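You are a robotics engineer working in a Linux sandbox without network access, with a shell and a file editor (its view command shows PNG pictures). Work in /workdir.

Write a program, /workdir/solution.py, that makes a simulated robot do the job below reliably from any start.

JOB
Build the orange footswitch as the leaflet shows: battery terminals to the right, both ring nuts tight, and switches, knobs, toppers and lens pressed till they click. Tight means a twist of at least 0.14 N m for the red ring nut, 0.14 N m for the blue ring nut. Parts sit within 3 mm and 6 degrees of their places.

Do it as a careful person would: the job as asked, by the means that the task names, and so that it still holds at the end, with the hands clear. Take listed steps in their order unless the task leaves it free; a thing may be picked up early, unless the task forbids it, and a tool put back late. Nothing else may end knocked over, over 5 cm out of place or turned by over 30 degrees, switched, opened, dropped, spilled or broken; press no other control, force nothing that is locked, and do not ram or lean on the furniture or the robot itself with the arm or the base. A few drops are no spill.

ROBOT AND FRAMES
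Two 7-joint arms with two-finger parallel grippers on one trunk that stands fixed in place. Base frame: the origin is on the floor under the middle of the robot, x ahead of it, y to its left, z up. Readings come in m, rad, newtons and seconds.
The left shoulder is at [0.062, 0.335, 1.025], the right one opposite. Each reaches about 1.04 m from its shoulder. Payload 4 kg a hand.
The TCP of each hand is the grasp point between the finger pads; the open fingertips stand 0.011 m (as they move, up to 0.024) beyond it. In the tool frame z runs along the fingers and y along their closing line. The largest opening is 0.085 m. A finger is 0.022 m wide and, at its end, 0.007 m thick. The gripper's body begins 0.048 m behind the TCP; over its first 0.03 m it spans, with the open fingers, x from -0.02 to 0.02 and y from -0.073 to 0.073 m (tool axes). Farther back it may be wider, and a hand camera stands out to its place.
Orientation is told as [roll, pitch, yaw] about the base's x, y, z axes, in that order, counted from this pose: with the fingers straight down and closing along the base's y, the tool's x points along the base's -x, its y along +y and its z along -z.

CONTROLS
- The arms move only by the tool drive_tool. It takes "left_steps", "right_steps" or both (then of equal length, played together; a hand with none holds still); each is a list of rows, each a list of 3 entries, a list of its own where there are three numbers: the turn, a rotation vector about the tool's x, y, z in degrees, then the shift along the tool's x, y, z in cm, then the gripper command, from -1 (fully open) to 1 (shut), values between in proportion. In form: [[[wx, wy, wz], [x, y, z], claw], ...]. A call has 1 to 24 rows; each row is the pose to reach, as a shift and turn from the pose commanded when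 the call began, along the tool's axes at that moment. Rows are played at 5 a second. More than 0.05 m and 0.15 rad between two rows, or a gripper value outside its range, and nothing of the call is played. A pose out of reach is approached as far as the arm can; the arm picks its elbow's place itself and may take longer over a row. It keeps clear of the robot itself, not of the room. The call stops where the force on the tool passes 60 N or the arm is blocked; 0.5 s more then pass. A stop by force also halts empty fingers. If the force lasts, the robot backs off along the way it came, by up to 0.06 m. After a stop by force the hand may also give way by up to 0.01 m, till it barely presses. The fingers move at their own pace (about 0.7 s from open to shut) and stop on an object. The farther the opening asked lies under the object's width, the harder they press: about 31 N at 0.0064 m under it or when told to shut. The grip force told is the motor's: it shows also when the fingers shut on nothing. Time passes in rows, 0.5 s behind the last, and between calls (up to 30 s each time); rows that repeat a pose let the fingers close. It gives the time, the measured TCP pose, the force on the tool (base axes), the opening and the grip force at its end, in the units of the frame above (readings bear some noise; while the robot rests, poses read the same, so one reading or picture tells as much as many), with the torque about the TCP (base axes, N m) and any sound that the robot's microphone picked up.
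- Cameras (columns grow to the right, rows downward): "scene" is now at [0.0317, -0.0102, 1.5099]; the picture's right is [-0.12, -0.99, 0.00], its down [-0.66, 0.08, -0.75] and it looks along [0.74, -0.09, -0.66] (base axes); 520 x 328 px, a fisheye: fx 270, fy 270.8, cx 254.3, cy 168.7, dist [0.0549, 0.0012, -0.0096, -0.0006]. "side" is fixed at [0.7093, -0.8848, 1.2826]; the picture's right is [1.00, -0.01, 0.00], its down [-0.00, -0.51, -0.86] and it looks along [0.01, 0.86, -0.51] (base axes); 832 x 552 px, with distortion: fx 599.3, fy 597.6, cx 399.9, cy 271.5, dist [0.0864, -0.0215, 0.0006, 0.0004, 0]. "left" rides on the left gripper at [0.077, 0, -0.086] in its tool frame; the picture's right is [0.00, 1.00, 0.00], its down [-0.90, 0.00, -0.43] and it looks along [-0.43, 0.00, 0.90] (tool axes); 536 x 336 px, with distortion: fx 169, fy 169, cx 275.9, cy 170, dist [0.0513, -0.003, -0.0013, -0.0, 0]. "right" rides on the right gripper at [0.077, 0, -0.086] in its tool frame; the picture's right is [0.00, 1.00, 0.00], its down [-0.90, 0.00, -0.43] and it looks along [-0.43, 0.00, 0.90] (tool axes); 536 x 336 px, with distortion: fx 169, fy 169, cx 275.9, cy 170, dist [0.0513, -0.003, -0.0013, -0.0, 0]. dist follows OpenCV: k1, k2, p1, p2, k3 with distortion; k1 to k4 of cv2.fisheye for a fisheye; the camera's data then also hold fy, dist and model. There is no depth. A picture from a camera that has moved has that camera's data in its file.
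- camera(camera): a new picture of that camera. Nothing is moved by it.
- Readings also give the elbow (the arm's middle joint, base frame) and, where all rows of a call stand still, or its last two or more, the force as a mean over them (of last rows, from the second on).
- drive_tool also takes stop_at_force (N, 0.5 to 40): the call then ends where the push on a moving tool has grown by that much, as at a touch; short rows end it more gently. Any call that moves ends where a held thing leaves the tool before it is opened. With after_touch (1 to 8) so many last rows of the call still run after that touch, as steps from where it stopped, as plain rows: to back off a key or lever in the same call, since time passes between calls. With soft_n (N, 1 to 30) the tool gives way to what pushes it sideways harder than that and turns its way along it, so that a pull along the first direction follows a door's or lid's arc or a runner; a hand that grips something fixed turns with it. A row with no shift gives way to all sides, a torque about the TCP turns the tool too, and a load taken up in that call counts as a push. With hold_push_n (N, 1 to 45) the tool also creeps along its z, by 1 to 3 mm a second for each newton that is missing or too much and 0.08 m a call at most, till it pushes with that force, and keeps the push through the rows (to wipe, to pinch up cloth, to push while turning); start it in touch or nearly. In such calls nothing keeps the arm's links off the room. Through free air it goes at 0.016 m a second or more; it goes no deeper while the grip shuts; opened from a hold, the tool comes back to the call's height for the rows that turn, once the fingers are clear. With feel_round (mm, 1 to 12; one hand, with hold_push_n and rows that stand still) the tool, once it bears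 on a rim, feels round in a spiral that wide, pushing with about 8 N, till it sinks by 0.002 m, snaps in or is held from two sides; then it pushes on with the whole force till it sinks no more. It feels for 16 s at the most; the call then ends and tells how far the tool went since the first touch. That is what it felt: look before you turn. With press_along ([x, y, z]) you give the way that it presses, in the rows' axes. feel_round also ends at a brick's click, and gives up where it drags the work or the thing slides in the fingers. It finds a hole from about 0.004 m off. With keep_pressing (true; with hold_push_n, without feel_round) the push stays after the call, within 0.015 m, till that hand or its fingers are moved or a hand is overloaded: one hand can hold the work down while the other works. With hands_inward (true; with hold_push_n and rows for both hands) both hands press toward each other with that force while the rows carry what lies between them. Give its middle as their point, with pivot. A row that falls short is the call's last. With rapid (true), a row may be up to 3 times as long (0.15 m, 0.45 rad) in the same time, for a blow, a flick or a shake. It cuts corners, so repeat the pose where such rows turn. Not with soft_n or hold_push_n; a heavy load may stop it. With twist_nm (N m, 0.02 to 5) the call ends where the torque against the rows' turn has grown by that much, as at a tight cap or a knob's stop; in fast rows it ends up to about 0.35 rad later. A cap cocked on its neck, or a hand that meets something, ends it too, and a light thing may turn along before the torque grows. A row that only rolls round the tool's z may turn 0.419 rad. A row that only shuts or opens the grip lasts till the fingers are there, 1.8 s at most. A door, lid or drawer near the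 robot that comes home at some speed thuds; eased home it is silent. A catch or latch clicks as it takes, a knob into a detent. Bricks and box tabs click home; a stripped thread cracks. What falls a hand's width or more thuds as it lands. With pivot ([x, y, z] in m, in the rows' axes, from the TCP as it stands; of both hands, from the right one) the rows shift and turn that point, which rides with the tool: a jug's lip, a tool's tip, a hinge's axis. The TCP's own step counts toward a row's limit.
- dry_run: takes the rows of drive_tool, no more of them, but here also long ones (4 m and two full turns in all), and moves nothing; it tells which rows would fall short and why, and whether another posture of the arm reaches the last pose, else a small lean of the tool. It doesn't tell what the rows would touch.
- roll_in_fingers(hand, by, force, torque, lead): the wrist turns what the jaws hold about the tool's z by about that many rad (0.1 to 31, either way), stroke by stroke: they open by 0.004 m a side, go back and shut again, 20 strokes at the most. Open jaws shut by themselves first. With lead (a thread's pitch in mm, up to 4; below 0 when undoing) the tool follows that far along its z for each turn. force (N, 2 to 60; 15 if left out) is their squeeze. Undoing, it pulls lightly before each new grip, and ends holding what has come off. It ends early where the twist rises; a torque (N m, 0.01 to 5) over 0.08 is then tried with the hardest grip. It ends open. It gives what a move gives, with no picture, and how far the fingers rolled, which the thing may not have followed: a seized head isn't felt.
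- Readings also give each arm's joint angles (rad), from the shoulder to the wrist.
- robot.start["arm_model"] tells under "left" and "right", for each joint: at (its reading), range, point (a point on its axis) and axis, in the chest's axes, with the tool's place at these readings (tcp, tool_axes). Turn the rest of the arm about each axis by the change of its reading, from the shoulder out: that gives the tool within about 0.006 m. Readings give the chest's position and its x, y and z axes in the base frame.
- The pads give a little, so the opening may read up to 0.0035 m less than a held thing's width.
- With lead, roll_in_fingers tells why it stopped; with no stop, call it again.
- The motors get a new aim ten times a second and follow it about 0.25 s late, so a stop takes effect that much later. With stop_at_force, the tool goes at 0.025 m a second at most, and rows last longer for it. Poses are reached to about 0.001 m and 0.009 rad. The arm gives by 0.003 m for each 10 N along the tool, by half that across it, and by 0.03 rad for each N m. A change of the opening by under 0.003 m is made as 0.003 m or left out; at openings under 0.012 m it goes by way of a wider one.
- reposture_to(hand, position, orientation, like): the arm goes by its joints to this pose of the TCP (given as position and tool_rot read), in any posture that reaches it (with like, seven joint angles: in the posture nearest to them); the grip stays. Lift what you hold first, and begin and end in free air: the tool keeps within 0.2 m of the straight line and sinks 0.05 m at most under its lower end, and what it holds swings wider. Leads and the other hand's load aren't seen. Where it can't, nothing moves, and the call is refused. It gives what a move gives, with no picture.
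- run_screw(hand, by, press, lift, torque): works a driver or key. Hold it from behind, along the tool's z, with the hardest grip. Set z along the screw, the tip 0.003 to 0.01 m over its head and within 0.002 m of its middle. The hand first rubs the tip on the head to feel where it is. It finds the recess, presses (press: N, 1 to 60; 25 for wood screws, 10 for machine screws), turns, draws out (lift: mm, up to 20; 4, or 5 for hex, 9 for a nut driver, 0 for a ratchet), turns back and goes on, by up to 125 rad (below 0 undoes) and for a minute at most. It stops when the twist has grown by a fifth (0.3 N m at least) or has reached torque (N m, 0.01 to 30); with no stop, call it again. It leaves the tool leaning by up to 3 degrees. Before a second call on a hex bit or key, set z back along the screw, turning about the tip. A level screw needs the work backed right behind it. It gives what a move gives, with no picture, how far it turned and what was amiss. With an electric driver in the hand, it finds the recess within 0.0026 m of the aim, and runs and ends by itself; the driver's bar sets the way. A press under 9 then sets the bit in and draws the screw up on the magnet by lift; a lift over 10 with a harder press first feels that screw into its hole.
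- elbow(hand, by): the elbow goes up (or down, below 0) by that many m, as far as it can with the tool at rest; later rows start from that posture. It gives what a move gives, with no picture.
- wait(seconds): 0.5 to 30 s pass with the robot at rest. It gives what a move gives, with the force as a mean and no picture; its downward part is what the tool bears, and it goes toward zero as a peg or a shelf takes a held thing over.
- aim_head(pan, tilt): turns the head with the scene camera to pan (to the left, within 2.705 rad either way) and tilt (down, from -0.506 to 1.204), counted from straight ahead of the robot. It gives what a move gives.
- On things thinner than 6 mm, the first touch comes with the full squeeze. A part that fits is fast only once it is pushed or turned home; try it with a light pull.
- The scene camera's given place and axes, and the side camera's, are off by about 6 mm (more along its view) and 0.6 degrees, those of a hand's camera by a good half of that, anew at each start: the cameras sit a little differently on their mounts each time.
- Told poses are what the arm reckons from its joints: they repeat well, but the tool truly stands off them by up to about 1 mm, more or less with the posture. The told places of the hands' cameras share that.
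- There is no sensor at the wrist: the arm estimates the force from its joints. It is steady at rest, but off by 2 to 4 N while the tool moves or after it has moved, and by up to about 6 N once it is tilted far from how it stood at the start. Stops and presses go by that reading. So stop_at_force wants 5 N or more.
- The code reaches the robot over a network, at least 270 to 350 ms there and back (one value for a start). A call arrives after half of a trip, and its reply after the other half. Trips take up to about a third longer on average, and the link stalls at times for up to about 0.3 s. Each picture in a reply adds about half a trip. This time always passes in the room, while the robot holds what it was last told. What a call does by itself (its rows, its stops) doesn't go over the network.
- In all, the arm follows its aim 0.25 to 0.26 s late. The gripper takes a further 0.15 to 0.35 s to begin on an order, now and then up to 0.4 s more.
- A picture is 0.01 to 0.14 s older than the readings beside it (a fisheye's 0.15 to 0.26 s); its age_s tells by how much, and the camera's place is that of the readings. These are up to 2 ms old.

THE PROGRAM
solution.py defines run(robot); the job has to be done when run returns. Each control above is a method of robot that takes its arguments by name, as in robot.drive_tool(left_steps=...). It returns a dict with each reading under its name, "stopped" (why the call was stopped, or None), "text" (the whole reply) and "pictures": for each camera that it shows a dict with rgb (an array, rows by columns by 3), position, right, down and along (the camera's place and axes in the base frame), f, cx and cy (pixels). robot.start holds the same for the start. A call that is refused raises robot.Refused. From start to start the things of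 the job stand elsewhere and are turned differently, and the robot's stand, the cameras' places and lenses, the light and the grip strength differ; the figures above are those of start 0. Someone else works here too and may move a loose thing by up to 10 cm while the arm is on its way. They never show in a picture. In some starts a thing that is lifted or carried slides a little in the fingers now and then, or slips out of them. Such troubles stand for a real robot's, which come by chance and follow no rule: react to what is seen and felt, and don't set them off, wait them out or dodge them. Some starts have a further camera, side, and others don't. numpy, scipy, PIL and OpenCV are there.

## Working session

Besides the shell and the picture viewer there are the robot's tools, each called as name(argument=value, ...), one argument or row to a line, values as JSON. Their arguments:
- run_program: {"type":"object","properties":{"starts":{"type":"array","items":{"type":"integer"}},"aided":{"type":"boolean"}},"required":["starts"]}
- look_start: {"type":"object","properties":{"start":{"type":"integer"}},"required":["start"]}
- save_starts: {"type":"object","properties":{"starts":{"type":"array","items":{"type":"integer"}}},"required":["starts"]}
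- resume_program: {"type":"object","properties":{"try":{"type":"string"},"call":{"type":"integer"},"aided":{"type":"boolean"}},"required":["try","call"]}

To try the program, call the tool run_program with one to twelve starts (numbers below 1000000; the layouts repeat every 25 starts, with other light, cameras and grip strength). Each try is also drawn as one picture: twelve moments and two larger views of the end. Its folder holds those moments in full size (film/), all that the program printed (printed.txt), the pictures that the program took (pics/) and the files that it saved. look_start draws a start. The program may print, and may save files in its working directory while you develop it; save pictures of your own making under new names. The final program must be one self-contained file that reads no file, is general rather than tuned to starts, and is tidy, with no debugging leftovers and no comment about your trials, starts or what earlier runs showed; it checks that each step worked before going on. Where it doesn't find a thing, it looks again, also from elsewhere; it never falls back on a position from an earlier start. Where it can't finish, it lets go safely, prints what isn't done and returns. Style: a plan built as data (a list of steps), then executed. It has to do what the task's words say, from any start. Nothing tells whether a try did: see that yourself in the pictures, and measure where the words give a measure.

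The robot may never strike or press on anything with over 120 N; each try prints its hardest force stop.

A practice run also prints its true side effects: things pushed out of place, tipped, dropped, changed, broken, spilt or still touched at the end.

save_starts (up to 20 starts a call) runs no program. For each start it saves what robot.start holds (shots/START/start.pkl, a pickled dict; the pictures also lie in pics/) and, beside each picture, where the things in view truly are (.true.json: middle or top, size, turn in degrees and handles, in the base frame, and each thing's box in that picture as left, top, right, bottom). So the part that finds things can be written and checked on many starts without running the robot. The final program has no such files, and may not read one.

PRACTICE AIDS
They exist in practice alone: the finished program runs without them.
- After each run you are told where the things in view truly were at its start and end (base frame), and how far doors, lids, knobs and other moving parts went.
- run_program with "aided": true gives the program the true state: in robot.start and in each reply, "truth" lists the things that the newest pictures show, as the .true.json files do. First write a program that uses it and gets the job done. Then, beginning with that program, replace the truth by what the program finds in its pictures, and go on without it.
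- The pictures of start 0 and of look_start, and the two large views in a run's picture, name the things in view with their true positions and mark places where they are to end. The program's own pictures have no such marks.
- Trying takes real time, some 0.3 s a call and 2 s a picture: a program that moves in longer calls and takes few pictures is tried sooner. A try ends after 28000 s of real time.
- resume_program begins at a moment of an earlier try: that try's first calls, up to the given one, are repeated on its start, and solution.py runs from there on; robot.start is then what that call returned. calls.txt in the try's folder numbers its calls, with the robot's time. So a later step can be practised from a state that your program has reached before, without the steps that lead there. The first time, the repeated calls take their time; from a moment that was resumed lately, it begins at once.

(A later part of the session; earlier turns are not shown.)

run_program(
  starts=[12003,7003,14012,14013,14014,14015,14016,14017,14018,14019,14020,14021],
)

```text
start 12003: the program ran to its end; ended at 1464 s after 539 calls; force stops 0; side effects: none; picture: runs/045_start12003/film.png
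truly, at the start (base frame, m): green battery middle [0.758, 0.411, 0.762], turned -64.0 degrees; nylon washer middle [0.786, -0.19, 0.766], turned -90.0 degrees; nylon washer middle [0.786, -0.27, 0.766], turned -90.0 degrees; circuit card middle [0.681, 0.21, 0.781], turned -90.0 degrees; orange cover middle [0.797, 0.144, 0.776], turned -101.0 degrees; red stomp switch middle [0.69, 0.363, 0.767], turned 166.0 degrees; red ring nut middle [0.741, -0.208, 0.761], turned -142.0 degrees; red switch topper middle [0.607, -0.193, 0.763], turned -86.0 degrees; blue stomp switch middle [0.588, 0.327, 0.767], turned 32.0 degrees; blue ring nut middle [0.721, -0.27, 0.761], turned -90.0 degrees; blue switch topper middle [0.62, -0.262, 0.763], turned 128.0 degrees; fluted knob middle [0.779, -0.34, 0.766], turned 148.0 degrees; fluted knob middle [0.723, -0.361, 0.766], turned 30.0 degrees; fluted knob middle [0.686, -0.36, 0.766], turned -90.0 degrees; yellow lens middle [0.646, -0.337, 0.763], turned 25.0 degrees; footswitch plate middle [0.696, 0.0, 0.772], turned -90.0 degrees
truly, at the end (base frame, m): green battery middle [0.698, 0.0, 0.769], turned -90.0 degrees; nylon washer middle [0.696, 0.067, 0.801], turned -66.0 degrees; nylon washer middle [0.697, -0.069, 0.801], turned -73.0 degrees; circuit card middle [0.697, -0.001, 0.797], turned -90.0 degrees; orange cover middle [0.697, -0.001, 0.78], turned -90.0 degrees; red stomp switch middle [0.697, 0.068, 0.798], turned 90.0 degrees; red ring nut middle [0.697, 0.068, 0.807], turned -171.0 degrees; red switch topper middle [0.697, 0.068, 0.821], turned -59.0 degrees; blue stomp switch middle [0.697, -0.068, 0.798], turned 90.0 degrees; blue ring nut middle [0.697, -0.068, 0.807], turned -68.0 degrees; blue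 switch topper middle [0.697, -0.068, 0.821], turned 149.0 degrees; fluted knob middle [0.705, 0.027, 0.81], turned -145.0 degrees; fluted knob middle [0.705, -0.001, 0.81], turned 85.0 degrees; fluted knob middle [0.705, -0.029, 0.81], turned -113.0 degrees; yellow lens middle [0.682, -0.001, 0.807], turned 43.0 degrees; teal t-shirt middle [0.683, 0.542, 0.789], its own corners (two of the hem, then the upper outer ends) [[0.692, 0.448, 0.748], [0.664, 0.552, 0.747], [0.812, 0.461, 0.757], [0.624, 0.473, 0.746]], the middle of its top edge [0.716, 0.652, 0.75], 12% lying open
The footswitch is built.

start 7003: the program ran to its end; ended at 1548 s after 572 calls; force stops 0; side effects: none; picture: runs/045_start7003/film.png
truly, at the start (base frame, m): green battery middle [0.759, 0.411, 0.762], turned -64.0 degrees; nylon washer middle [0.786, -0.19, 0.766], turned -90.0 degrees; nylon washer middle [0.786, -0.27, 0.766], turned -90.0 degrees; circuit card middle [0.681, 0.21, 0.781], turned -90.0 degrees; orange cover middle [0.797, 0.144, 0.776], turned -101.0 degrees; red stomp switch middle [0.691, 0.363, 0.767], turned 166.0 degrees; red ring nut middle [0.741, -0.208, 0.761], turned -143.0 degrees; red switch topper middle [0.607, -0.193, 0.763], turned -86.0 degrees; blue stomp switch middle [0.588, 0.327, 0.767], turned 32.0 degrees; blue ring nut middle [0.721, -0.27, 0.761], turned -90.0 degrees; blue switch topper middle [0.62, -0.262, 0.763], turned 128.0 degrees; fluted knob middle [0.779, -0.34, 0.766], turned 148.0 degrees; fluted knob middle [0.723, -0.361, 0.766], turned 30.0 degrees; fluted knob middle [0.686, -0.36, 0.766], turned -90.0 degrees; yellow lens middle [0.646, -0.337, 0.763], turned 25.0 degrees; footswitch plate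 middle [0.696, 0.0, 0.772], turned -90.0 degrees
truly, at the end (base frame, m): green battery middle [0.697, 0.0, 0.769], turned -90.0 degrees; nylon washer middle [0.697, 0.068, 0.801], turned -65.0 degrees; nylon washer middle [0.696, -0.068, 0.801], turned -65.0 degrees; circuit card middle [0.698, 0.0, 0.797], turned -90.0 degrees; orange cover middle [0.697, 0.0, 0.78], turned -90.0 degrees; red stomp switch middle [0.697, 0.068, 0.798], turned 90.0 degrees; red ring nut middle [0.697, 0.068, 0.807], turned -73.0 degrees; red switch topper middle [0.697, 0.068, 0.821], turned -64.0 degrees; blue stomp switch middle [0.697, -0.068, 0.798], turned 0.0 degrees; blue ring nut middle [0.697, -0.068, 0.807], turned -71.0 degrees; blue switch topper middle [0.697, -0.068, 0.821], turned 153.0 degrees; fluted knob middle [0.706, -0.028, 0.81], turned -144.0 degrees; fluted knob middle [0.706, 0.028, 0.81], turned 62.0 degrees; fluted knob middle [0.706, 0.0, 0.81], turned -124.0 degrees; yellow lens middle [0.683, 0.0, 0.807], turned 68.0 degrees; teal t-shirt middle [0.684, 0.541, 0.789], its own corners (two of the hem, then the upper outer ends) [[0.692, 0.448, 0.748], [0.665, 0.552, 0.747], [0.813, 0.461, 0.757], [0.624, 0.472, 0.746]], the middle of its top edge [0.716, 0.652, 0.75], 12% lying open
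The footswitch is built.

start 14012: the program ran to its end; ended at 1498 s after 554 calls; force stops 0; side effects: none; picture: runs/045_start14012/film.png
truly, at the start (base frame, m): green battery middle [0.772, 0.347, 0.765], turned 143.0 degrees; nylon washer middle [0.786, -0.24, 0.766], turned -90.0 degrees; nylon washer middle [0.786, -0.32, 0.766], turned -90.0 degrees; circuit card middle [0.681, 0.16, 0.781], turned -90.0 degrees; orange cover middle [0.863, 0.109, 0.77], turned 85.0 degrees; red stomp switch middle [0.679, 0.319, 0.767], turned 34.0 degrees; red ring nut middle [0.66, -0.235, 0.761], turned -27.0 degrees; red switch topper middle [0.603, -0.164, 0.763], turned -148.0 degrees; blue stomp switch middle [0.644, 0.357, 0.761], turned 88.0 degrees; blue ring nut middle [0.667, -0.292, 0.761], turned -97.0 degrees; blue switch topper middle [0.595, -0.305, 0.763], turned -152.0 degrees; fluted knob middle [0.776, -0.39, 0.766], turned 176.0 degrees; fluted knob middle [0.741, -0.41, 0.766], turned -90.0 degrees; fluted knob middle [0.708, -0.394, 0.766], turned -171.0 degrees; yellow lens middle [0.622, -0.364, 0.763], turned -70.0 degrees
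truly, at the end (base frame, m): green battery middle [0.697, -0.049, 0.769], turned -90.0 degrees; nylon washer middle [0.697, -0.118, 0.801], turned -85.0 degrees; nylon washer middle [0.696, 0.018, 0.801], turned -53.0 degrees; circuit card middle [0.697, -0.049, 0.797], turned -90.0 degrees; orange cover middle [0.697, -0.049, 0.78], turned -90.0 degrees; red stomp switch middle [0.697, 0.018, 0.798], turned 90.0 degrees; red ring nut middle [0.697, 0.018, 0.807], turned -8.0 degrees; red switch topper middle [0.697, 0.018, 0.821], turned -136.0 degrees; blue stomp switch middle [0.697, -0.118, 0.798], turned 0.0 degrees; blue ring nut middle [0.697, -0.118, 0.807], turned -78.0 degrees; blue switch topper middle [0.697, -0.118, 0.821], turned -134.0 degrees; fluted knob middle [0.705, -0.077, 0.81], turned -146.0 degrees; fluted knob middle [0.705, -0.049, 0.81], turned -37.0 degrees; fluted knob middle [0.705, -0.021, 0.81], turned -179.0 degrees; yellow lens middle [0.682, -0.049, 0.807], turned -66.0 degrees; teal t-shirt middle [0.683, 0.491, 0.788], its own corners (two of the hem, then the upper outer ends) [[0.692, 0.398, 0.748], [0.665, 0.502, 0.747], [0.813, 0.411, 0.757], [0.624, 0.422, 0.746]], the middle of its top edge [0.716, 0.602, 0.75], 12% lying open
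The footswitch is built.

start 14013: the program ran to its end; ended at 1542 s after 594 calls; force stops 0; side effects: none; picture: runs/045_start14013/film.png
truly, at the start (base frame, m): green battery middle [0.772, 0.333, 0.765], turned 162.0 degrees; nylon washer middle [0.786, -0.24, 0.766], turned -90.0 degrees; nylon washer middle [0.786, -0.32, 0.766], turned -90.0 degrees; circuit card middle [0.681, 0.16, 0.781], turned -90.0 degrees; orange cover middle [0.842, -0.004, 0.775], turned 125.0 degrees; red stomp switch middle [0.721, 0.31, 0.782], turned -90.0 degrees; red ring nut middle [0.69, -0.246, 0.761], turned -174.0 degrees; red switch topper middle [0.673, -0.198, 0.763], turned 26.0 degrees; blue stomp switch middle [0.665, 0.34, 0.767], turned 146.0 degrees; blue ring nut middle [0.693, -0.331, 0.761], turned 29.0 degrees; blue switch topper middle [0.575, -0.309, 0.763], turned 73.0 degrees; fluted knob middle [0.792, -0.364, 0.766], turned 92.0 degrees; fluted knob middle [0.734, -0.393, 0.766], turned 152.0 degrees; fluted knob middle [0.64, -0.414, 0.766], turned -10.0 degrees; yellow lens middle [0.611, -0.377, 0.763], turned 59.0 degrees; folded teal t-shirt middle [0.707, -0.633, 0.774], turned -89.0 degrees
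truly, at the end (base frame, m): green battery middle [0.697, -0.05, 0.769], turned -90.0 degrees; nylon washer middle [0.697, 0.017, 0.801], turned -76.0 degrees; nylon washer middle [0.697, -0.118, 0.801], turned -144.0 degrees; circuit card middle [0.697, -0.05, 0.797], turned -91.0 degrees; orange cover middle [0.697, -0.05, 0.78], turned -90.0 degrees; red stomp switch middle [0.697, 0.018, 0.798], turned -90.0 degrees; red ring nut middle [0.697, 0.018, 0.807], turned -165.0 degrees; red switch topper middle [0.697, 0.018, 0.821], turned 41.0 degrees; blue stomp switch middle [0.697, -0.118, 0.798], turned 0.0 degrees; blue ring nut middle [0.697, -0.118, 0.807], turned 54.0 degrees; blue switch topper middle [0.697, -0.118, 0.821], turned 73.0 degrees; fluted knob middle [0.705, -0.05, 0.81], turned -98.0 degrees; fluted knob middle [0.705, -0.022, 0.81], turned -170.0 degrees; fluted knob middle [0.705, -0.078, 0.81], turned 9.0 degrees; yellow lens middle [0.682, -0.05, 0.807], turned 77.0 degrees; teal t-shirt middle [0.684, 0.491, 0.789], its own corners (two of the hem, then the upper outer ends) [[0.692, 0.398, 0.748], [0.665, 0.502, 0.747], [0.813, 0.411, 0.757], [0.624, 0.422, 0.746]], the middle of its top edge [0.716, 0.602, 0.75], 12% lying open
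Setback with the card: the card slipped in the fingers
The footswitch is built.

start 14014: the program ran to its end; ended at 1773 s after 693 calls; force stops 0; side effects: none; picture: runs/045_start14014/film.png
truly, at the start (base frame, m): green battery middle [0.786, 0.255, 0.765], turned -90.0 degrees; nylon washer middle [0.786, -0.29, 0.766], turned -90.0 degrees; nylon washer middle [0.786, -0.37, 0.766], turned -90.0 degrees; circuit card middle [0.681, 0.11, 0.781], turned -90.0 degrees; orange cover middle [0.839, -0.008, 0.774], turned -85.0 degrees; red stomp switch middle [0.747, 0.318, 0.76], turned 90.0 degrees; red ring nut middle [0.698, -0.251, 0.761], turned -7.0 degrees; red switch topper middle [0.626, -0.334, 0.763], turned -170.0 degrees; blue stomp switch middle [0.616, 0.272, 0.767], turned -134.0 degrees; blue ring nut middle [0.733, -0.366, 0.761], turned 110.0 degrees; blue switch topper middle [0.605, -0.39, 0.763], turned 49.0 degrees; fluted knob middle [0.84, -0.509, 0.754], turned -88.0 degrees; fluted knob middle [0.703, -0.419, 0.766], turned 41.0 degrees; fluted knob middle [0.682, -0.475, 0.766], turned 87.0 degrees; yellow lens middle [0.661, -0.422, 0.763], turned 98.0 degrees; footswitch plate middle [0.696, -0.1, 0.772], turned -90.0 degrees
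truly, at the end (base frame, m): green battery middle [0.696, -0.1, 0.769], turned -90.0 degrees; nylon washer middle [0.695, -0.167, 0.801], turned -70.0 degrees; nylon washer middle [0.697, -0.032, 0.801], turned 13.0 degrees; circuit card middle [0.696, -0.1, 0.797], turned -90.0 degrees; orange cover middle [0.696, -0.1, 0.78], turned -91.0 degrees; red stomp switch middle [0.697, -0.032, 0.798], turned -180.0 degrees; red ring nut middle [0.697, -0.032, 0.807], turned 7.0 degrees; red switch topper middle [0.697, -0.032, 0.821], turned -146.0 degrees; blue stomp switch middle [0.696, -0.168, 0.798], turned 0.0 degrees; blue ring nut middle [0.696, -0.168, 0.807], turned 126.0 degrees; blue switch topper middle [0.696, -0.168, 0.821], turned 74.0 degrees; fluted knob middle [0.705, -0.072, 0.81], turned 158.0 degrees; fluted knob middle [0.704, -0.128, 0.81], turned 138.0 degrees; fluted knob middle [0.704, -0.1, 0.81], turned 65.0 degrees; yellow lens middle [0.681, -0.1, 0.807], turned 129.0 degrees; teal t-shirt middle [0.684, 0.441, 0.789], its own corners (two of the hem, then the upper outer ends) [[0.692, 0.348, 0.748], [0.665, 0.452, 0.747], [0.813, 0.361, 0.757], [0.624, 0.372, 0.746]], the middle of its top edge [0.716, 0.552, 0.75], 12% lying open
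Setback with the blue ring nut: the blue ring nut slipped in the fingers
The footswitch is built.

start 14015: the program ran to its end; ended at 1462 s after 572 calls; force stops 0; side effects: none; picture: runs/045_start14015/film.png
truly, at the start (base frame, m): green battery middle [0.758, 0.283, 0.765], turned -162.0 degrees; nylon washer middle [0.786, -0.29, 0.766], turned -90.0 degrees; nylon washer middle [0.786, -0.37, 0.766], turned -90.0 degrees; circuit card middle [0.681, 0.11, 0.781], turned -90.0 degrees; orange cover middle [0.84, 0.0, 0.774], turned 100.0 degrees; red stomp switch middle [0.668, 0.317, 0.755], turned 157.0 degrees; red ring nut middle [0.718, -0.275, 0.761], turned 55.0 degrees; red switch topper middle [0.64, -0.243, 0.763], turned -32.0 degrees; blue stomp switch middle [0.611, 0.23, 0.767], turned -42.0 degrees; blue ring nut middle [0.735, -0.338, 0.761], turned -176.0 degrees; blue switch topper middle [0.604, -0.35, 0.763], turned -92.0 degrees; fluted knob middle [0.803, -0.448, 0.766], turned 69.0 degrees; fluted knob middle [0.749, -0.429, 0.766], turned -157.0 degrees; fluted knob middle [0.697, -0.426, 0.766], turned -125.0 degrees; yellow lens middle [0.652, -0.487, 0.763], turned 26.0 degrees; footswitch plate middle [0.696, -0.1, 0.772], turned -90.0 degrees
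truly, at the end (base frame, m): green battery middle [0.698, -0.099, 0.769], turned -90.0 degrees; nylon washer middle [0.698, -0.167, 0.801], turned -70.0 degrees; nylon washer middle [0.698, -0.031, 0.801], turned -63.0 degrees; circuit card middle [0.698, -0.1, 0.797], turned -90.0 degrees; orange cover middle [0.698, -0.1, 0.78], turned -90.0 degrees; red stomp switch middle [0.697, -0.032, 0.798], turned 0.0 degrees; red ring nut middle [0.697, -0.032, 0.807], turned 82.0 degrees; red switch topper middle [0.697, -0.032, 0.821], turned -29.0 degrees; blue stomp switch middle [0.697, -0.168, 0.798], turned 0.0 degrees; blue ring nut middle [0.697, -0.168, 0.807], turned -172.0 degrees; blue switch topper middle [0.697, -0.168, 0.821], turned -70.0 degrees; fluted knob middle [0.706, -0.072, 0.81], turned 65.0 degrees; fluted knob middle [0.706, -0.1, 0.81], turned -106.0 degrees; fluted knob middle [0.706, -0.128, 0.81], turned -63.0 degrees; yellow lens middle [0.683, -0.1, 0.807], turned 77.0 degrees; teal t-shirt middle [0.683, 0.441, 0.787], its own corners (two of the hem, then the upper outer ends) [[0.693, 0.347, 0.749], [0.664, 0.452, 0.747], [0.813, 0.361, 0.757], [0.624, 0.372, 0.746]], the middle of its top edge [0.716, 0.552, 0.75], 12% lying open
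The footswitch is built.

start 14016: the program ran to its end; ended at 1563 s after 601 calls; force stops 0; side effects: none; picture: runs/045_start14016/film.png
truly, at the start (base frame, m): green battery middle [0.786, 0.305, 0.765], turned -90.0 degrees; nylon washer middle [0.786, -0.24, 0.766], turned -90.0 degrees; nylon washer middle [0.786, -0.32, 0.766], turned -90.0 degrees; circuit card middle [0.681, 0.16, 0.781], turned -90.0 degrees; orange cover middle [0.856, 0.192, 0.774], turned -35.0 degrees; red stomp switch middle [0.737, 0.343, 0.767], turned 106.0 degrees; red ring nut middle [0.73, -0.289, 0.761], turned 70.0 degrees; red switch topper middle [0.597, -0.202, 0.763], turned -160.0 degrees; blue stomp switch middle [0.572, 0.364, 0.759], turned 160.0 degrees; blue ring nut middle [0.677, -0.356, 0.761], turned 29.0 degrees; blue switch topper middle [0.553, -0.355, 0.763], turned 157.0 degrees; fluted knob middle [0.796, -0.41, 0.766], turned -90.0 degrees; fluted knob middle [0.745, -0.4, 0.766], turned -83.0 degrees; fluted knob middle [0.686, -0.41, 0.766], turned -90.0 degrees; yellow lens middle [0.623, -0.384, 0.763], turned -176.0 degrees; footswitch plate middle [0.696, -0.05, 0.772], turned -90.0 degrees
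truly, at the end (base frame, m): green battery middle [0.697, -0.05, 0.769], turned -90.0 degrees; nylon washer middle [0.697, -0.118, 0.801], turned -81.0 degrees; nylon washer middle [0.697, 0.017, 0.801], turned -78.0 degrees; circuit card middle [0.696, -0.05, 0.797], turned -90.0 degrees; orange cover middle [0.697, -0.05, 0.78], turned -90.0 degrees; red stomp switch middle [0.697, 0.018, 0.798], turned -90.0 degrees; red ring nut middle [0.697, 0.018, 0.807], turned 65.0 degrees; red switch topper middle [0.697, 0.018, 0.821], turned -147.0 degrees; blue stomp switch middle [0.697, -0.118, 0.798], turned 90.0 degrees; blue ring nut middle [0.697, -0.118, 0.807], turned 52.0 degrees; blue switch topper middle [0.697, -0.118, 0.821], turned -35.0 degrees; fluted knob middle [0.704, -0.05, 0.81], turned -26.0 degrees; fluted knob middle [0.704, -0.022, 0.81], turned -70.0 degrees; fluted knob middle [0.704, -0.078, 0.81], turned -49.0 degrees; yellow lens middle [0.681, -0.05, 0.807], turned -143.0 degrees; teal t-shirt middle [0.684, 0.491, 0.787], its own corners (two of the hem, then the upper outer ends) [[0.692, 0.397, 0.748], [0.665, 0.502, 0.747], [0.813, 0.412, 0.757], [0.624, 0.423, 0.746]], the middle of its top edge [0.716, 0.602, 0.75], 12% lying open
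The footswitch is built.

start 14017: the program ran to its end; ended at 1435 s after 519 calls; force stops 0; side effects: none; picture: runs/045_start14017/film.png
truly, at the start (base frame, m): green battery middle [0.786, 0.305, 0.765], turned -90.0 degrees; nylon washer middle [0.786, -0.24, 0.766], turned -90.0 degrees; nylon washer middle [0.786, -0.32, 0.766], turned -90.0 degrees; circuit card middle [0.681, 0.16, 0.781], turned -90.0 degrees; orange cover middle [0.871, 0.17, 0.772], turned 135.0 degrees; red stomp switch middle [0.721, 0.31, 0.782], turned -90.0 degrees; red ring nut middle [0.744, -0.197, 0.761], turned 143.0 degrees; red switch topper middle [0.591, -0.256, 0.763], turned 162.0 degrees; blue stomp switch middle [0.681, 0.344, 0.767], turned 126.0 degrees; blue ring nut middle [0.673, -0.363, 0.761], turned 136.0 degrees; blue switch topper middle [0.587, -0.308, 0.763], turned 156.0 degrees; fluted knob middle [0.796, -0.41, 0.766], turned -90.0 degrees; fluted knob middle [0.741, -0.41, 0.766], turned -90.0 degrees; fluted knob middle [0.686, -0.41, 0.766], turned -90.0 degrees; yellow lens middle [0.56, -0.386, 0.763], turned 133.0 degrees; footswitch plate middle [0.696, -0.05, 0.772], turned -90.0 degrees
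truly, at the end (base frame, m): green battery middle [0.698, -0.05, 0.769], turned -90.0 degrees; nylon washer middle [0.697, -0.119, 0.801], turned -84.0 degrees; nylon washer middle [0.697, 0.017, 0.801], turned -29.0 degrees; circuit card middle [0.698, -0.05, 0.797], turned -90.0 degrees; orange cover middle [0.697, -0.051, 0.78], turned -90.0 degrees; red stomp switch middle [0.697, 0.017, 0.798], turned -90.0 degrees; red ring nut middle [0.697, 0.017, 0.807], turned 155.0 degrees; red switch topper middle [0.697, 0.017, 0.821], turned 176.0 degrees; blue stomp switch middle [0.697, -0.119, 0.798], turned 0.0 degrees; blue ring nut middle [0.697, -0.119, 0.807], turned 157.0 degrees; blue switch topper middle [0.697, -0.119, 0.821], turned 174.0 degrees; fluted knob middle [0.706, -0.05, 0.81], turned -39.0 degrees; fluted knob middle [0.706, -0.022, 0.81], turned -92.0 degrees; fluted knob middle [0.706, -0.078, 0.81], turned -48.0 degrees; yellow lens middle [0.683, -0.05, 0.807], turned -110.0 degrees; teal t-shirt middle [0.684, 0.491, 0.789], its own corners (two of the hem, then the upper outer ends) [[0.692, 0.398, 0.748], [0.665, 0.502, 0.747], [0.813, 0.411, 0.757], [0.624, 0.422, 0.746]], the middle of its top edge [0.716, 0.602, 0.75], 12% lying open
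The footswitch is built.

start 14018: the program ran to its end; ended at 1552 s after 597 calls; force stops 0; side effects: none; picture: runs/045_start14018/film.png
truly, at the start (base frame, m): green battery middle [0.804, 0.33, 0.765], turned -126.0 degrees; nylon washer middle [0.786, -0.24, 0.766], turned -90.0 degrees; nylon washer middle [0.786, -0.32, 0.766], turned -90.0 degrees; circuit card middle [0.681, 0.16, 0.781], turned -90.0 degrees; orange cover middle [0.848, 0.021, 0.773], turned -108.0 degrees; red stomp switch middle [0.654, 0.302, 0.767], turned -180.0 degrees; red ring nut middle [0.736, -0.273, 0.761], turned -33.0 degrees; red switch topper middle [0.586, -0.205, 0.763], turned -15.0 degrees; blue stomp switch middle [0.574, 0.247, 0.767], turned 120.0 degrees; blue ring nut middle [0.721, -0.32, 0.761], turned -90.0 degrees; blue switch topper middle [0.676, -0.298, 0.763], turned -28.0 degrees; fluted knob middle [0.759, -0.375, 0.766], turned 37.0 degrees; fluted knob middle [0.715, -0.405, 0.766], turned -39.0 degrees; fluted knob middle [0.572, -0.374, 0.766], turned -127.0 degrees; yellow lens middle [0.532, -0.405, 0.751], turned 119.0 degrees; footswitch plate middle [0.696, -0.05, 0.772], turned -90.0 degrees
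truly, at the end (base frame, m): green battery middle [0.698, -0.051, 0.769], turned -90.0 degrees; nylon washer middle [0.697, -0.119, 0.801], turned -83.0 degrees; nylon washer middle [0.697, 0.017, 0.801], turned -66.0 degrees; circuit card middle [0.698, -0.051, 0.797], turned -90.0 degrees; orange cover middle [0.697, -0.05, 0.78], turned -90.0 degrees; red stomp switch middle [0.697, 0.017, 0.798], turned 90.0 degrees; red ring nut middle [0.697, 0.017, 0.807], turned -23.0 degrees; red switch topper middle [0.697, 0.017, 0.821], turned -12.0 degrees; blue stomp switch middle [0.697, -0.119, 0.798], turned 0.0 degrees; blue ring nut middle [0.697, -0.119, 0.807], turned -63.0 degrees; blue switch topper middle [0.697, -0.119, 0.821], turned -1.0 degrees; fluted knob middle [0.706, -0.023, 0.81], turned 61.0 degrees; fluted knob middle [0.706, -0.051, 0.81], turned -87.0 degrees; fluted knob middle [0.706, -0.079, 0.81], turned -42.0 degrees; yellow lens middle [0.683, -0.051, 0.807], turned 38.0 degrees; teal t-shirt middle [0.684, 0.491, 0.789], its own corners (two of the hem, then the upper outer ends) [[0.692, 0.398, 0.748], [0.665, 0.502, 0.747], [0.813, 0.411, 0.757], [0.624, 0.422, 0.746]], the middle of its top edge [0.716, 0.602, 0.75], 12% lying open
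The footswitch is built.

start 14019: the program ran to its end; ended at 1512 s after 584 calls; force stops 0; side effects: none; picture: runs/045_start14019/film.png
truly, at the start (base frame, m): green battery middle [0.769, 0.346, 0.765], turned 114.0 degrees; nylon washer middle [0.786, -0.24, 0.766], turned -90.0 degrees; nylon washer middle [0.786, -0.32, 0.766], turned -90.0 degrees; circuit card middle [0.681, 0.16, 0.781], turned -90.0 degrees; orange cover middle [0.86, 0.147, 0.764], turned -90.0 degrees; red stomp switch middle [0.64, 0.348, 0.767], turned 107.0 degrees; red ring nut middle [0.7, -0.235, 0.761], turned -173.0 degrees; red switch topper middle [0.612, -0.259, 0.763], turned -165.0 degrees; blue stomp switch middle [0.583, 0.331, 0.767], turned -22.0 degrees; blue ring nut middle [0.716, -0.296, 0.761], turned 122.0 degrees; blue switch topper middle [0.549, -0.291, 0.763], turned -62.0 degrees; fluted knob middle [0.796, -0.372, 0.766], turned 8.0 degrees; fluted knob middle [0.725, -0.359, 0.766], turned -138.0 degrees; fluted knob middle [0.686, -0.41, 0.766], turned -90.0 degrees; yellow lens middle [0.587, -0.355, 0.763], turned -40.0 degrees; footswitch plate middle [0.696, -0.05, 0.772], turned -90.0 degrees
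truly, at the end (base frame, m): green battery middle [0.698, -0.05, 0.769], turned -90.0 degrees; nylon washer middle [0.696, 0.017, 0.801], turned -61.0 degrees; nylon washer middle [0.696, -0.119, 0.801], turned -140.0 degrees; circuit card middle [0.698, -0.051, 0.797], turned -90.0 degrees; orange cover middle [0.697, -0.051, 0.78], turned -90.0 degrees; red stomp switch middle [0.697, 0.018, 0.798], turned 90.0 degrees; red ring nut middle [0.697, 0.018, 0.807], turned -164.0 degrees; red switch topper middle [0.697, 0.018, 0.821], turned -165.0 degrees; blue stomp switch middle [0.697, -0.118, 0.798], turned 0.0 degrees; blue ring nut middle [0.697, -0.118, 0.807], turned 128.0 degrees; blue switch topper middle [0.697, -0.118, 0.821], turned -32.0 degrees; fluted knob middle [0.706, -0.023, 0.81], turned 45.0 degrees; fluted knob middle [0.706, -0.051, 0.81], turned -141.0 degrees; fluted knob middle [0.706, -0.079, 0.81], turned -73.0 degrees; yellow lens middle [0.683, -0.051, 0.807], turned -21.0 degrees; teal t-shirt middle [0.684, 0.491, 0.789], its own corners (two of the hem, then the upper outer ends) [[0.692, 0.398, 0.748], [0.665, 0.502, 0.747], [0.813, 0.411, 0.757], [0.624, 0.422, 0.746]], the middle of its top edge [0.716, 0.602, 0.75], 12% lying open
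The footswitch is built.

start 14020: the program ran to its end; ended at 1820 s after 748 calls; force stops 0; side effects: none; picture: runs/045_start14020/film.png
truly, at the start (base frame, m): green battery middle [0.845, 0.303, 0.758], turned 89.0 degrees; nylon washer middle [0.786, -0.24, 0.766], turned -90.0 degrees; nylon washer middle [0.786, -0.32, 0.766], turned -90.0 degrees; circuit card middle [0.681, 0.16, 0.781], turned -90.0 degrees; orange cover middle [0.837, 0.012, 0.775], turned 116.0 degrees; red stomp switch middle [0.793, 0.361, 0.759], turned 147.0 degrees; red ring nut middle [0.721, -0.24, 0.761], turned -90.0 degrees; red switch topper middle [0.507, -0.246, 0.751], turned -28.0 degrees; blue stomp switch middle [0.641, 0.348, 0.767], turned 108.0 degrees; blue ring nut middle [0.73, -0.291, 0.761], turned -139.0 degrees; blue switch topper middle [0.691, -0.373, 0.763], turned 92.0 degrees; fluted knob middle [0.79, -0.396, 0.766], turned 148.0 degrees; fluted knob middle [0.707, -0.421, 0.766], turned 72.0 degrees; fluted knob middle [0.62, -0.389, 0.766], turned -54.0 degrees; yellow lens middle [0.531, -0.34, 0.751], turned -102.0 degrees; footswitch plate middle [0.696, -0.05, 0.772], turned -90.0 degrees
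truly, at the end (base frame, m): green battery middle [0.697, -0.049, 0.769], turned -90.0 degrees; nylon washer middle [0.696, -0.117, 0.801], turned -70.0 degrees; nylon washer middle [0.697, 0.019, 0.801], turned -24.0 degrees; circuit card middle [0.697, -0.049, 0.797], turned -90.0 degrees; orange cover middle [0.697, -0.049, 0.78], turned -90.0 degrees; red stomp switch middle [0.697, 0.019, 0.798], turned 180.0 degrees; red ring nut middle [0.697, 0.019, 0.807], turned -78.0 degrees; red switch topper middle [0.697, 0.019, 0.821], turned 158.0 degrees; blue stomp switch middle [0.697, -0.117, 0.798], turned 0.0 degrees; blue ring nut middle [0.697, -0.117, 0.807], turned -127.0 degrees; blue switch topper middle [0.697, -0.117, 0.821], turned 104.0 degrees; fluted knob middle [0.705, -0.021, 0.81], turned 173.0 degrees; fluted knob middle [0.705, -0.077, 0.81], turned 109.0 degrees; fluted knob middle [0.705, -0.049, 0.81], turned -107.0 degrees; yellow lens middle [0.682, -0.049, 0.807], turned -21.0 degrees; teal t-shirt middle [0.684, 0.491, 0.789], its own corners (two of the hem, then the upper outer ends) [[0.692, 0.398, 0.748], [0.665, 0.502, 0.747], [0.813, 0.411, 0.757], [0.624, 0.422, 0.746]], the middle of its top edge [0.716, 0.602, 0.75], 12% lying open
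The footswitch is built.

start 14021: the program ran to its end; ended at 1475 s after 548 calls; force stops 0; side effects: none; picture: runs/045_start14021/film.png
truly, at the start (base frame, m): green battery middle [0.815, 0.34, 0.765], turned 25.0 degrees; nylon washer middle [0.786, -0.24, 0.766], turned -90.0 degrees; nylon washer middle [0.786, -0.32, 0.766], turned -90.0 degrees; circuit card middle [0.681, 0.16, 0.781], turned -90.0 degrees; orange cover middle [0.6, 0.075, 0.776], turned -93.0 degrees; red stomp switch middle [0.71, 0.373, 0.755], turned 80.0 degrees; red ring nut middle [0.723, -0.186, 0.761], turned -35.0 degrees; red switch topper middle [0.624, -0.246, 0.763], turned -42.0 degrees; blue stomp switch middle [0.583, 0.32, 0.767], turned 7.0 degrees; blue ring nut middle [0.718, -0.279, 0.761], turned -29.0 degrees; blue switch topper middle [0.548, -0.271, 0.763], turned -104.0 degrees; fluted knob middle [0.773, -0.414, 0.766], turned -165.0 degrees; fluted knob middle [0.674, -0.407, 0.766], turned 52.0 degrees; fluted knob middle [0.591, -0.419, 0.766], turned -170.0 degrees; yellow lens middle [0.568, -0.368, 0.763], turned 153.0 degrees; footswitch plate middle [0.696, -0.05, 0.772], turned -90.0 degrees
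truly, at the end (base frame, m): green battery middle [0.697, -0.051, 0.769], turned -90.0 degrees; nylon washer middle [0.697, 0.017, 0.801], turned -67.0 degrees; nylon washer middle [0.697, -0.118, 0.801], turned -116.0 degrees; circuit card middle [0.697, -0.051, 0.797], turned -90.0 degrees; orange cover middle [0.697, -0.051, 0.78], turned -90.0 degrees; red stomp switch middle [0.697, 0.017, 0.798], turned 90.0 degrees; red ring nut middle [0.697, 0.017, 0.807], turned -29.0 degrees; red switch topper middle [0.697, 0.017, 0.821], turned -28.0 degrees; blue stomp switch middle [0.697, -0.119, 0.798], turned 180.0 degrees; blue ring nut middle [0.697, -0.119, 0.807], turned -14.0 degrees; blue switch topper middle [0.697, -0.119, 0.821], turned 119.0 degrees; fluted knob middle [0.705, -0.023, 0.81], turned -158.0 degrees; fluted knob middle [0.705, -0.079, 0.81], turned 74.0 degrees; fluted knob middle [0.705, -0.051, 0.81], turned 62.0 degrees; yellow lens middle [0.682, -0.051, 0.807], turned -127.0 degrees; teal t-shirt middle [0.684, 0.491, 0.789], its own corners (two of the hem, then the upper outer ends) [[0.692, 0.398, 0.748], [0.665, 0.502, 0.747], [0.813, 0.411, 0.757], [0.624, 0.422, 0.746]], the middle of its top edge [0.716, 0.602, 0.75], 12% lying open
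The footswitch is built.
```

```bash
cd /workdir/dev; python3 sv.py 045_start14013 045_start14014 2>&1 | cut -c1-120 | head -16
```

```text
045_start14013 ['179']
   196_left 164 362.9 gap 3 [0.616 0.2   0.877] [ 0.51 -0.37 -0.78]
   198_left 166 367.7 gap 1 [ 0.641 -0.004  0.883] [ 0.41 -0.41 -0.81]
   200_left 168 372.6 gap 1 [0.682 0.247 0.907] [-0.   -0.53 -0.85]
   209_left 176 387.3 gap 7 [0.715 0.069 0.911] [-0.11 -0.42 -0.9 ]
   212_left 179 395.2 gap 2 [0.747 0.073 0.962] [-0.    0.43 -0.9 ]
   [('168', '372.6'), ('169', '374.2'), ('170', '376.9'), ('171', '378.8'), ('172', '380.2'), ('173', '382.0'), ('174', 
045_start14014 ['426']
   461_right 411 1028.8 gap 32 [ 0.785 -0.315  0.875] [-0.3 -0.3 -0.9]
   463_right 413 1034.3 gap 1 [ 0.77  -0.429  0.875] [-0.21  0.37 -0.9 ]
   465_right 415 1038.1 gap 1 [ 0.784 -0.425  0.894] [-0.28  0.33 -0.9 ]
   473_right 423 1051.3 gap 7 [ 0.733 -0.213  0.912] [-0.22  0.37 -0.9 ]
   476_right 426 1058.7 gap 2 [ 0.762 -0.22   0.963] [ 0.   -0.43 -0.9 ]
   [('415', '1038.1'), ('416', '1039.8'), ('417', '1041.2'), ('418', '1042.7'), ('419', '1044.1'), ('420', '1046.4'), ('
```

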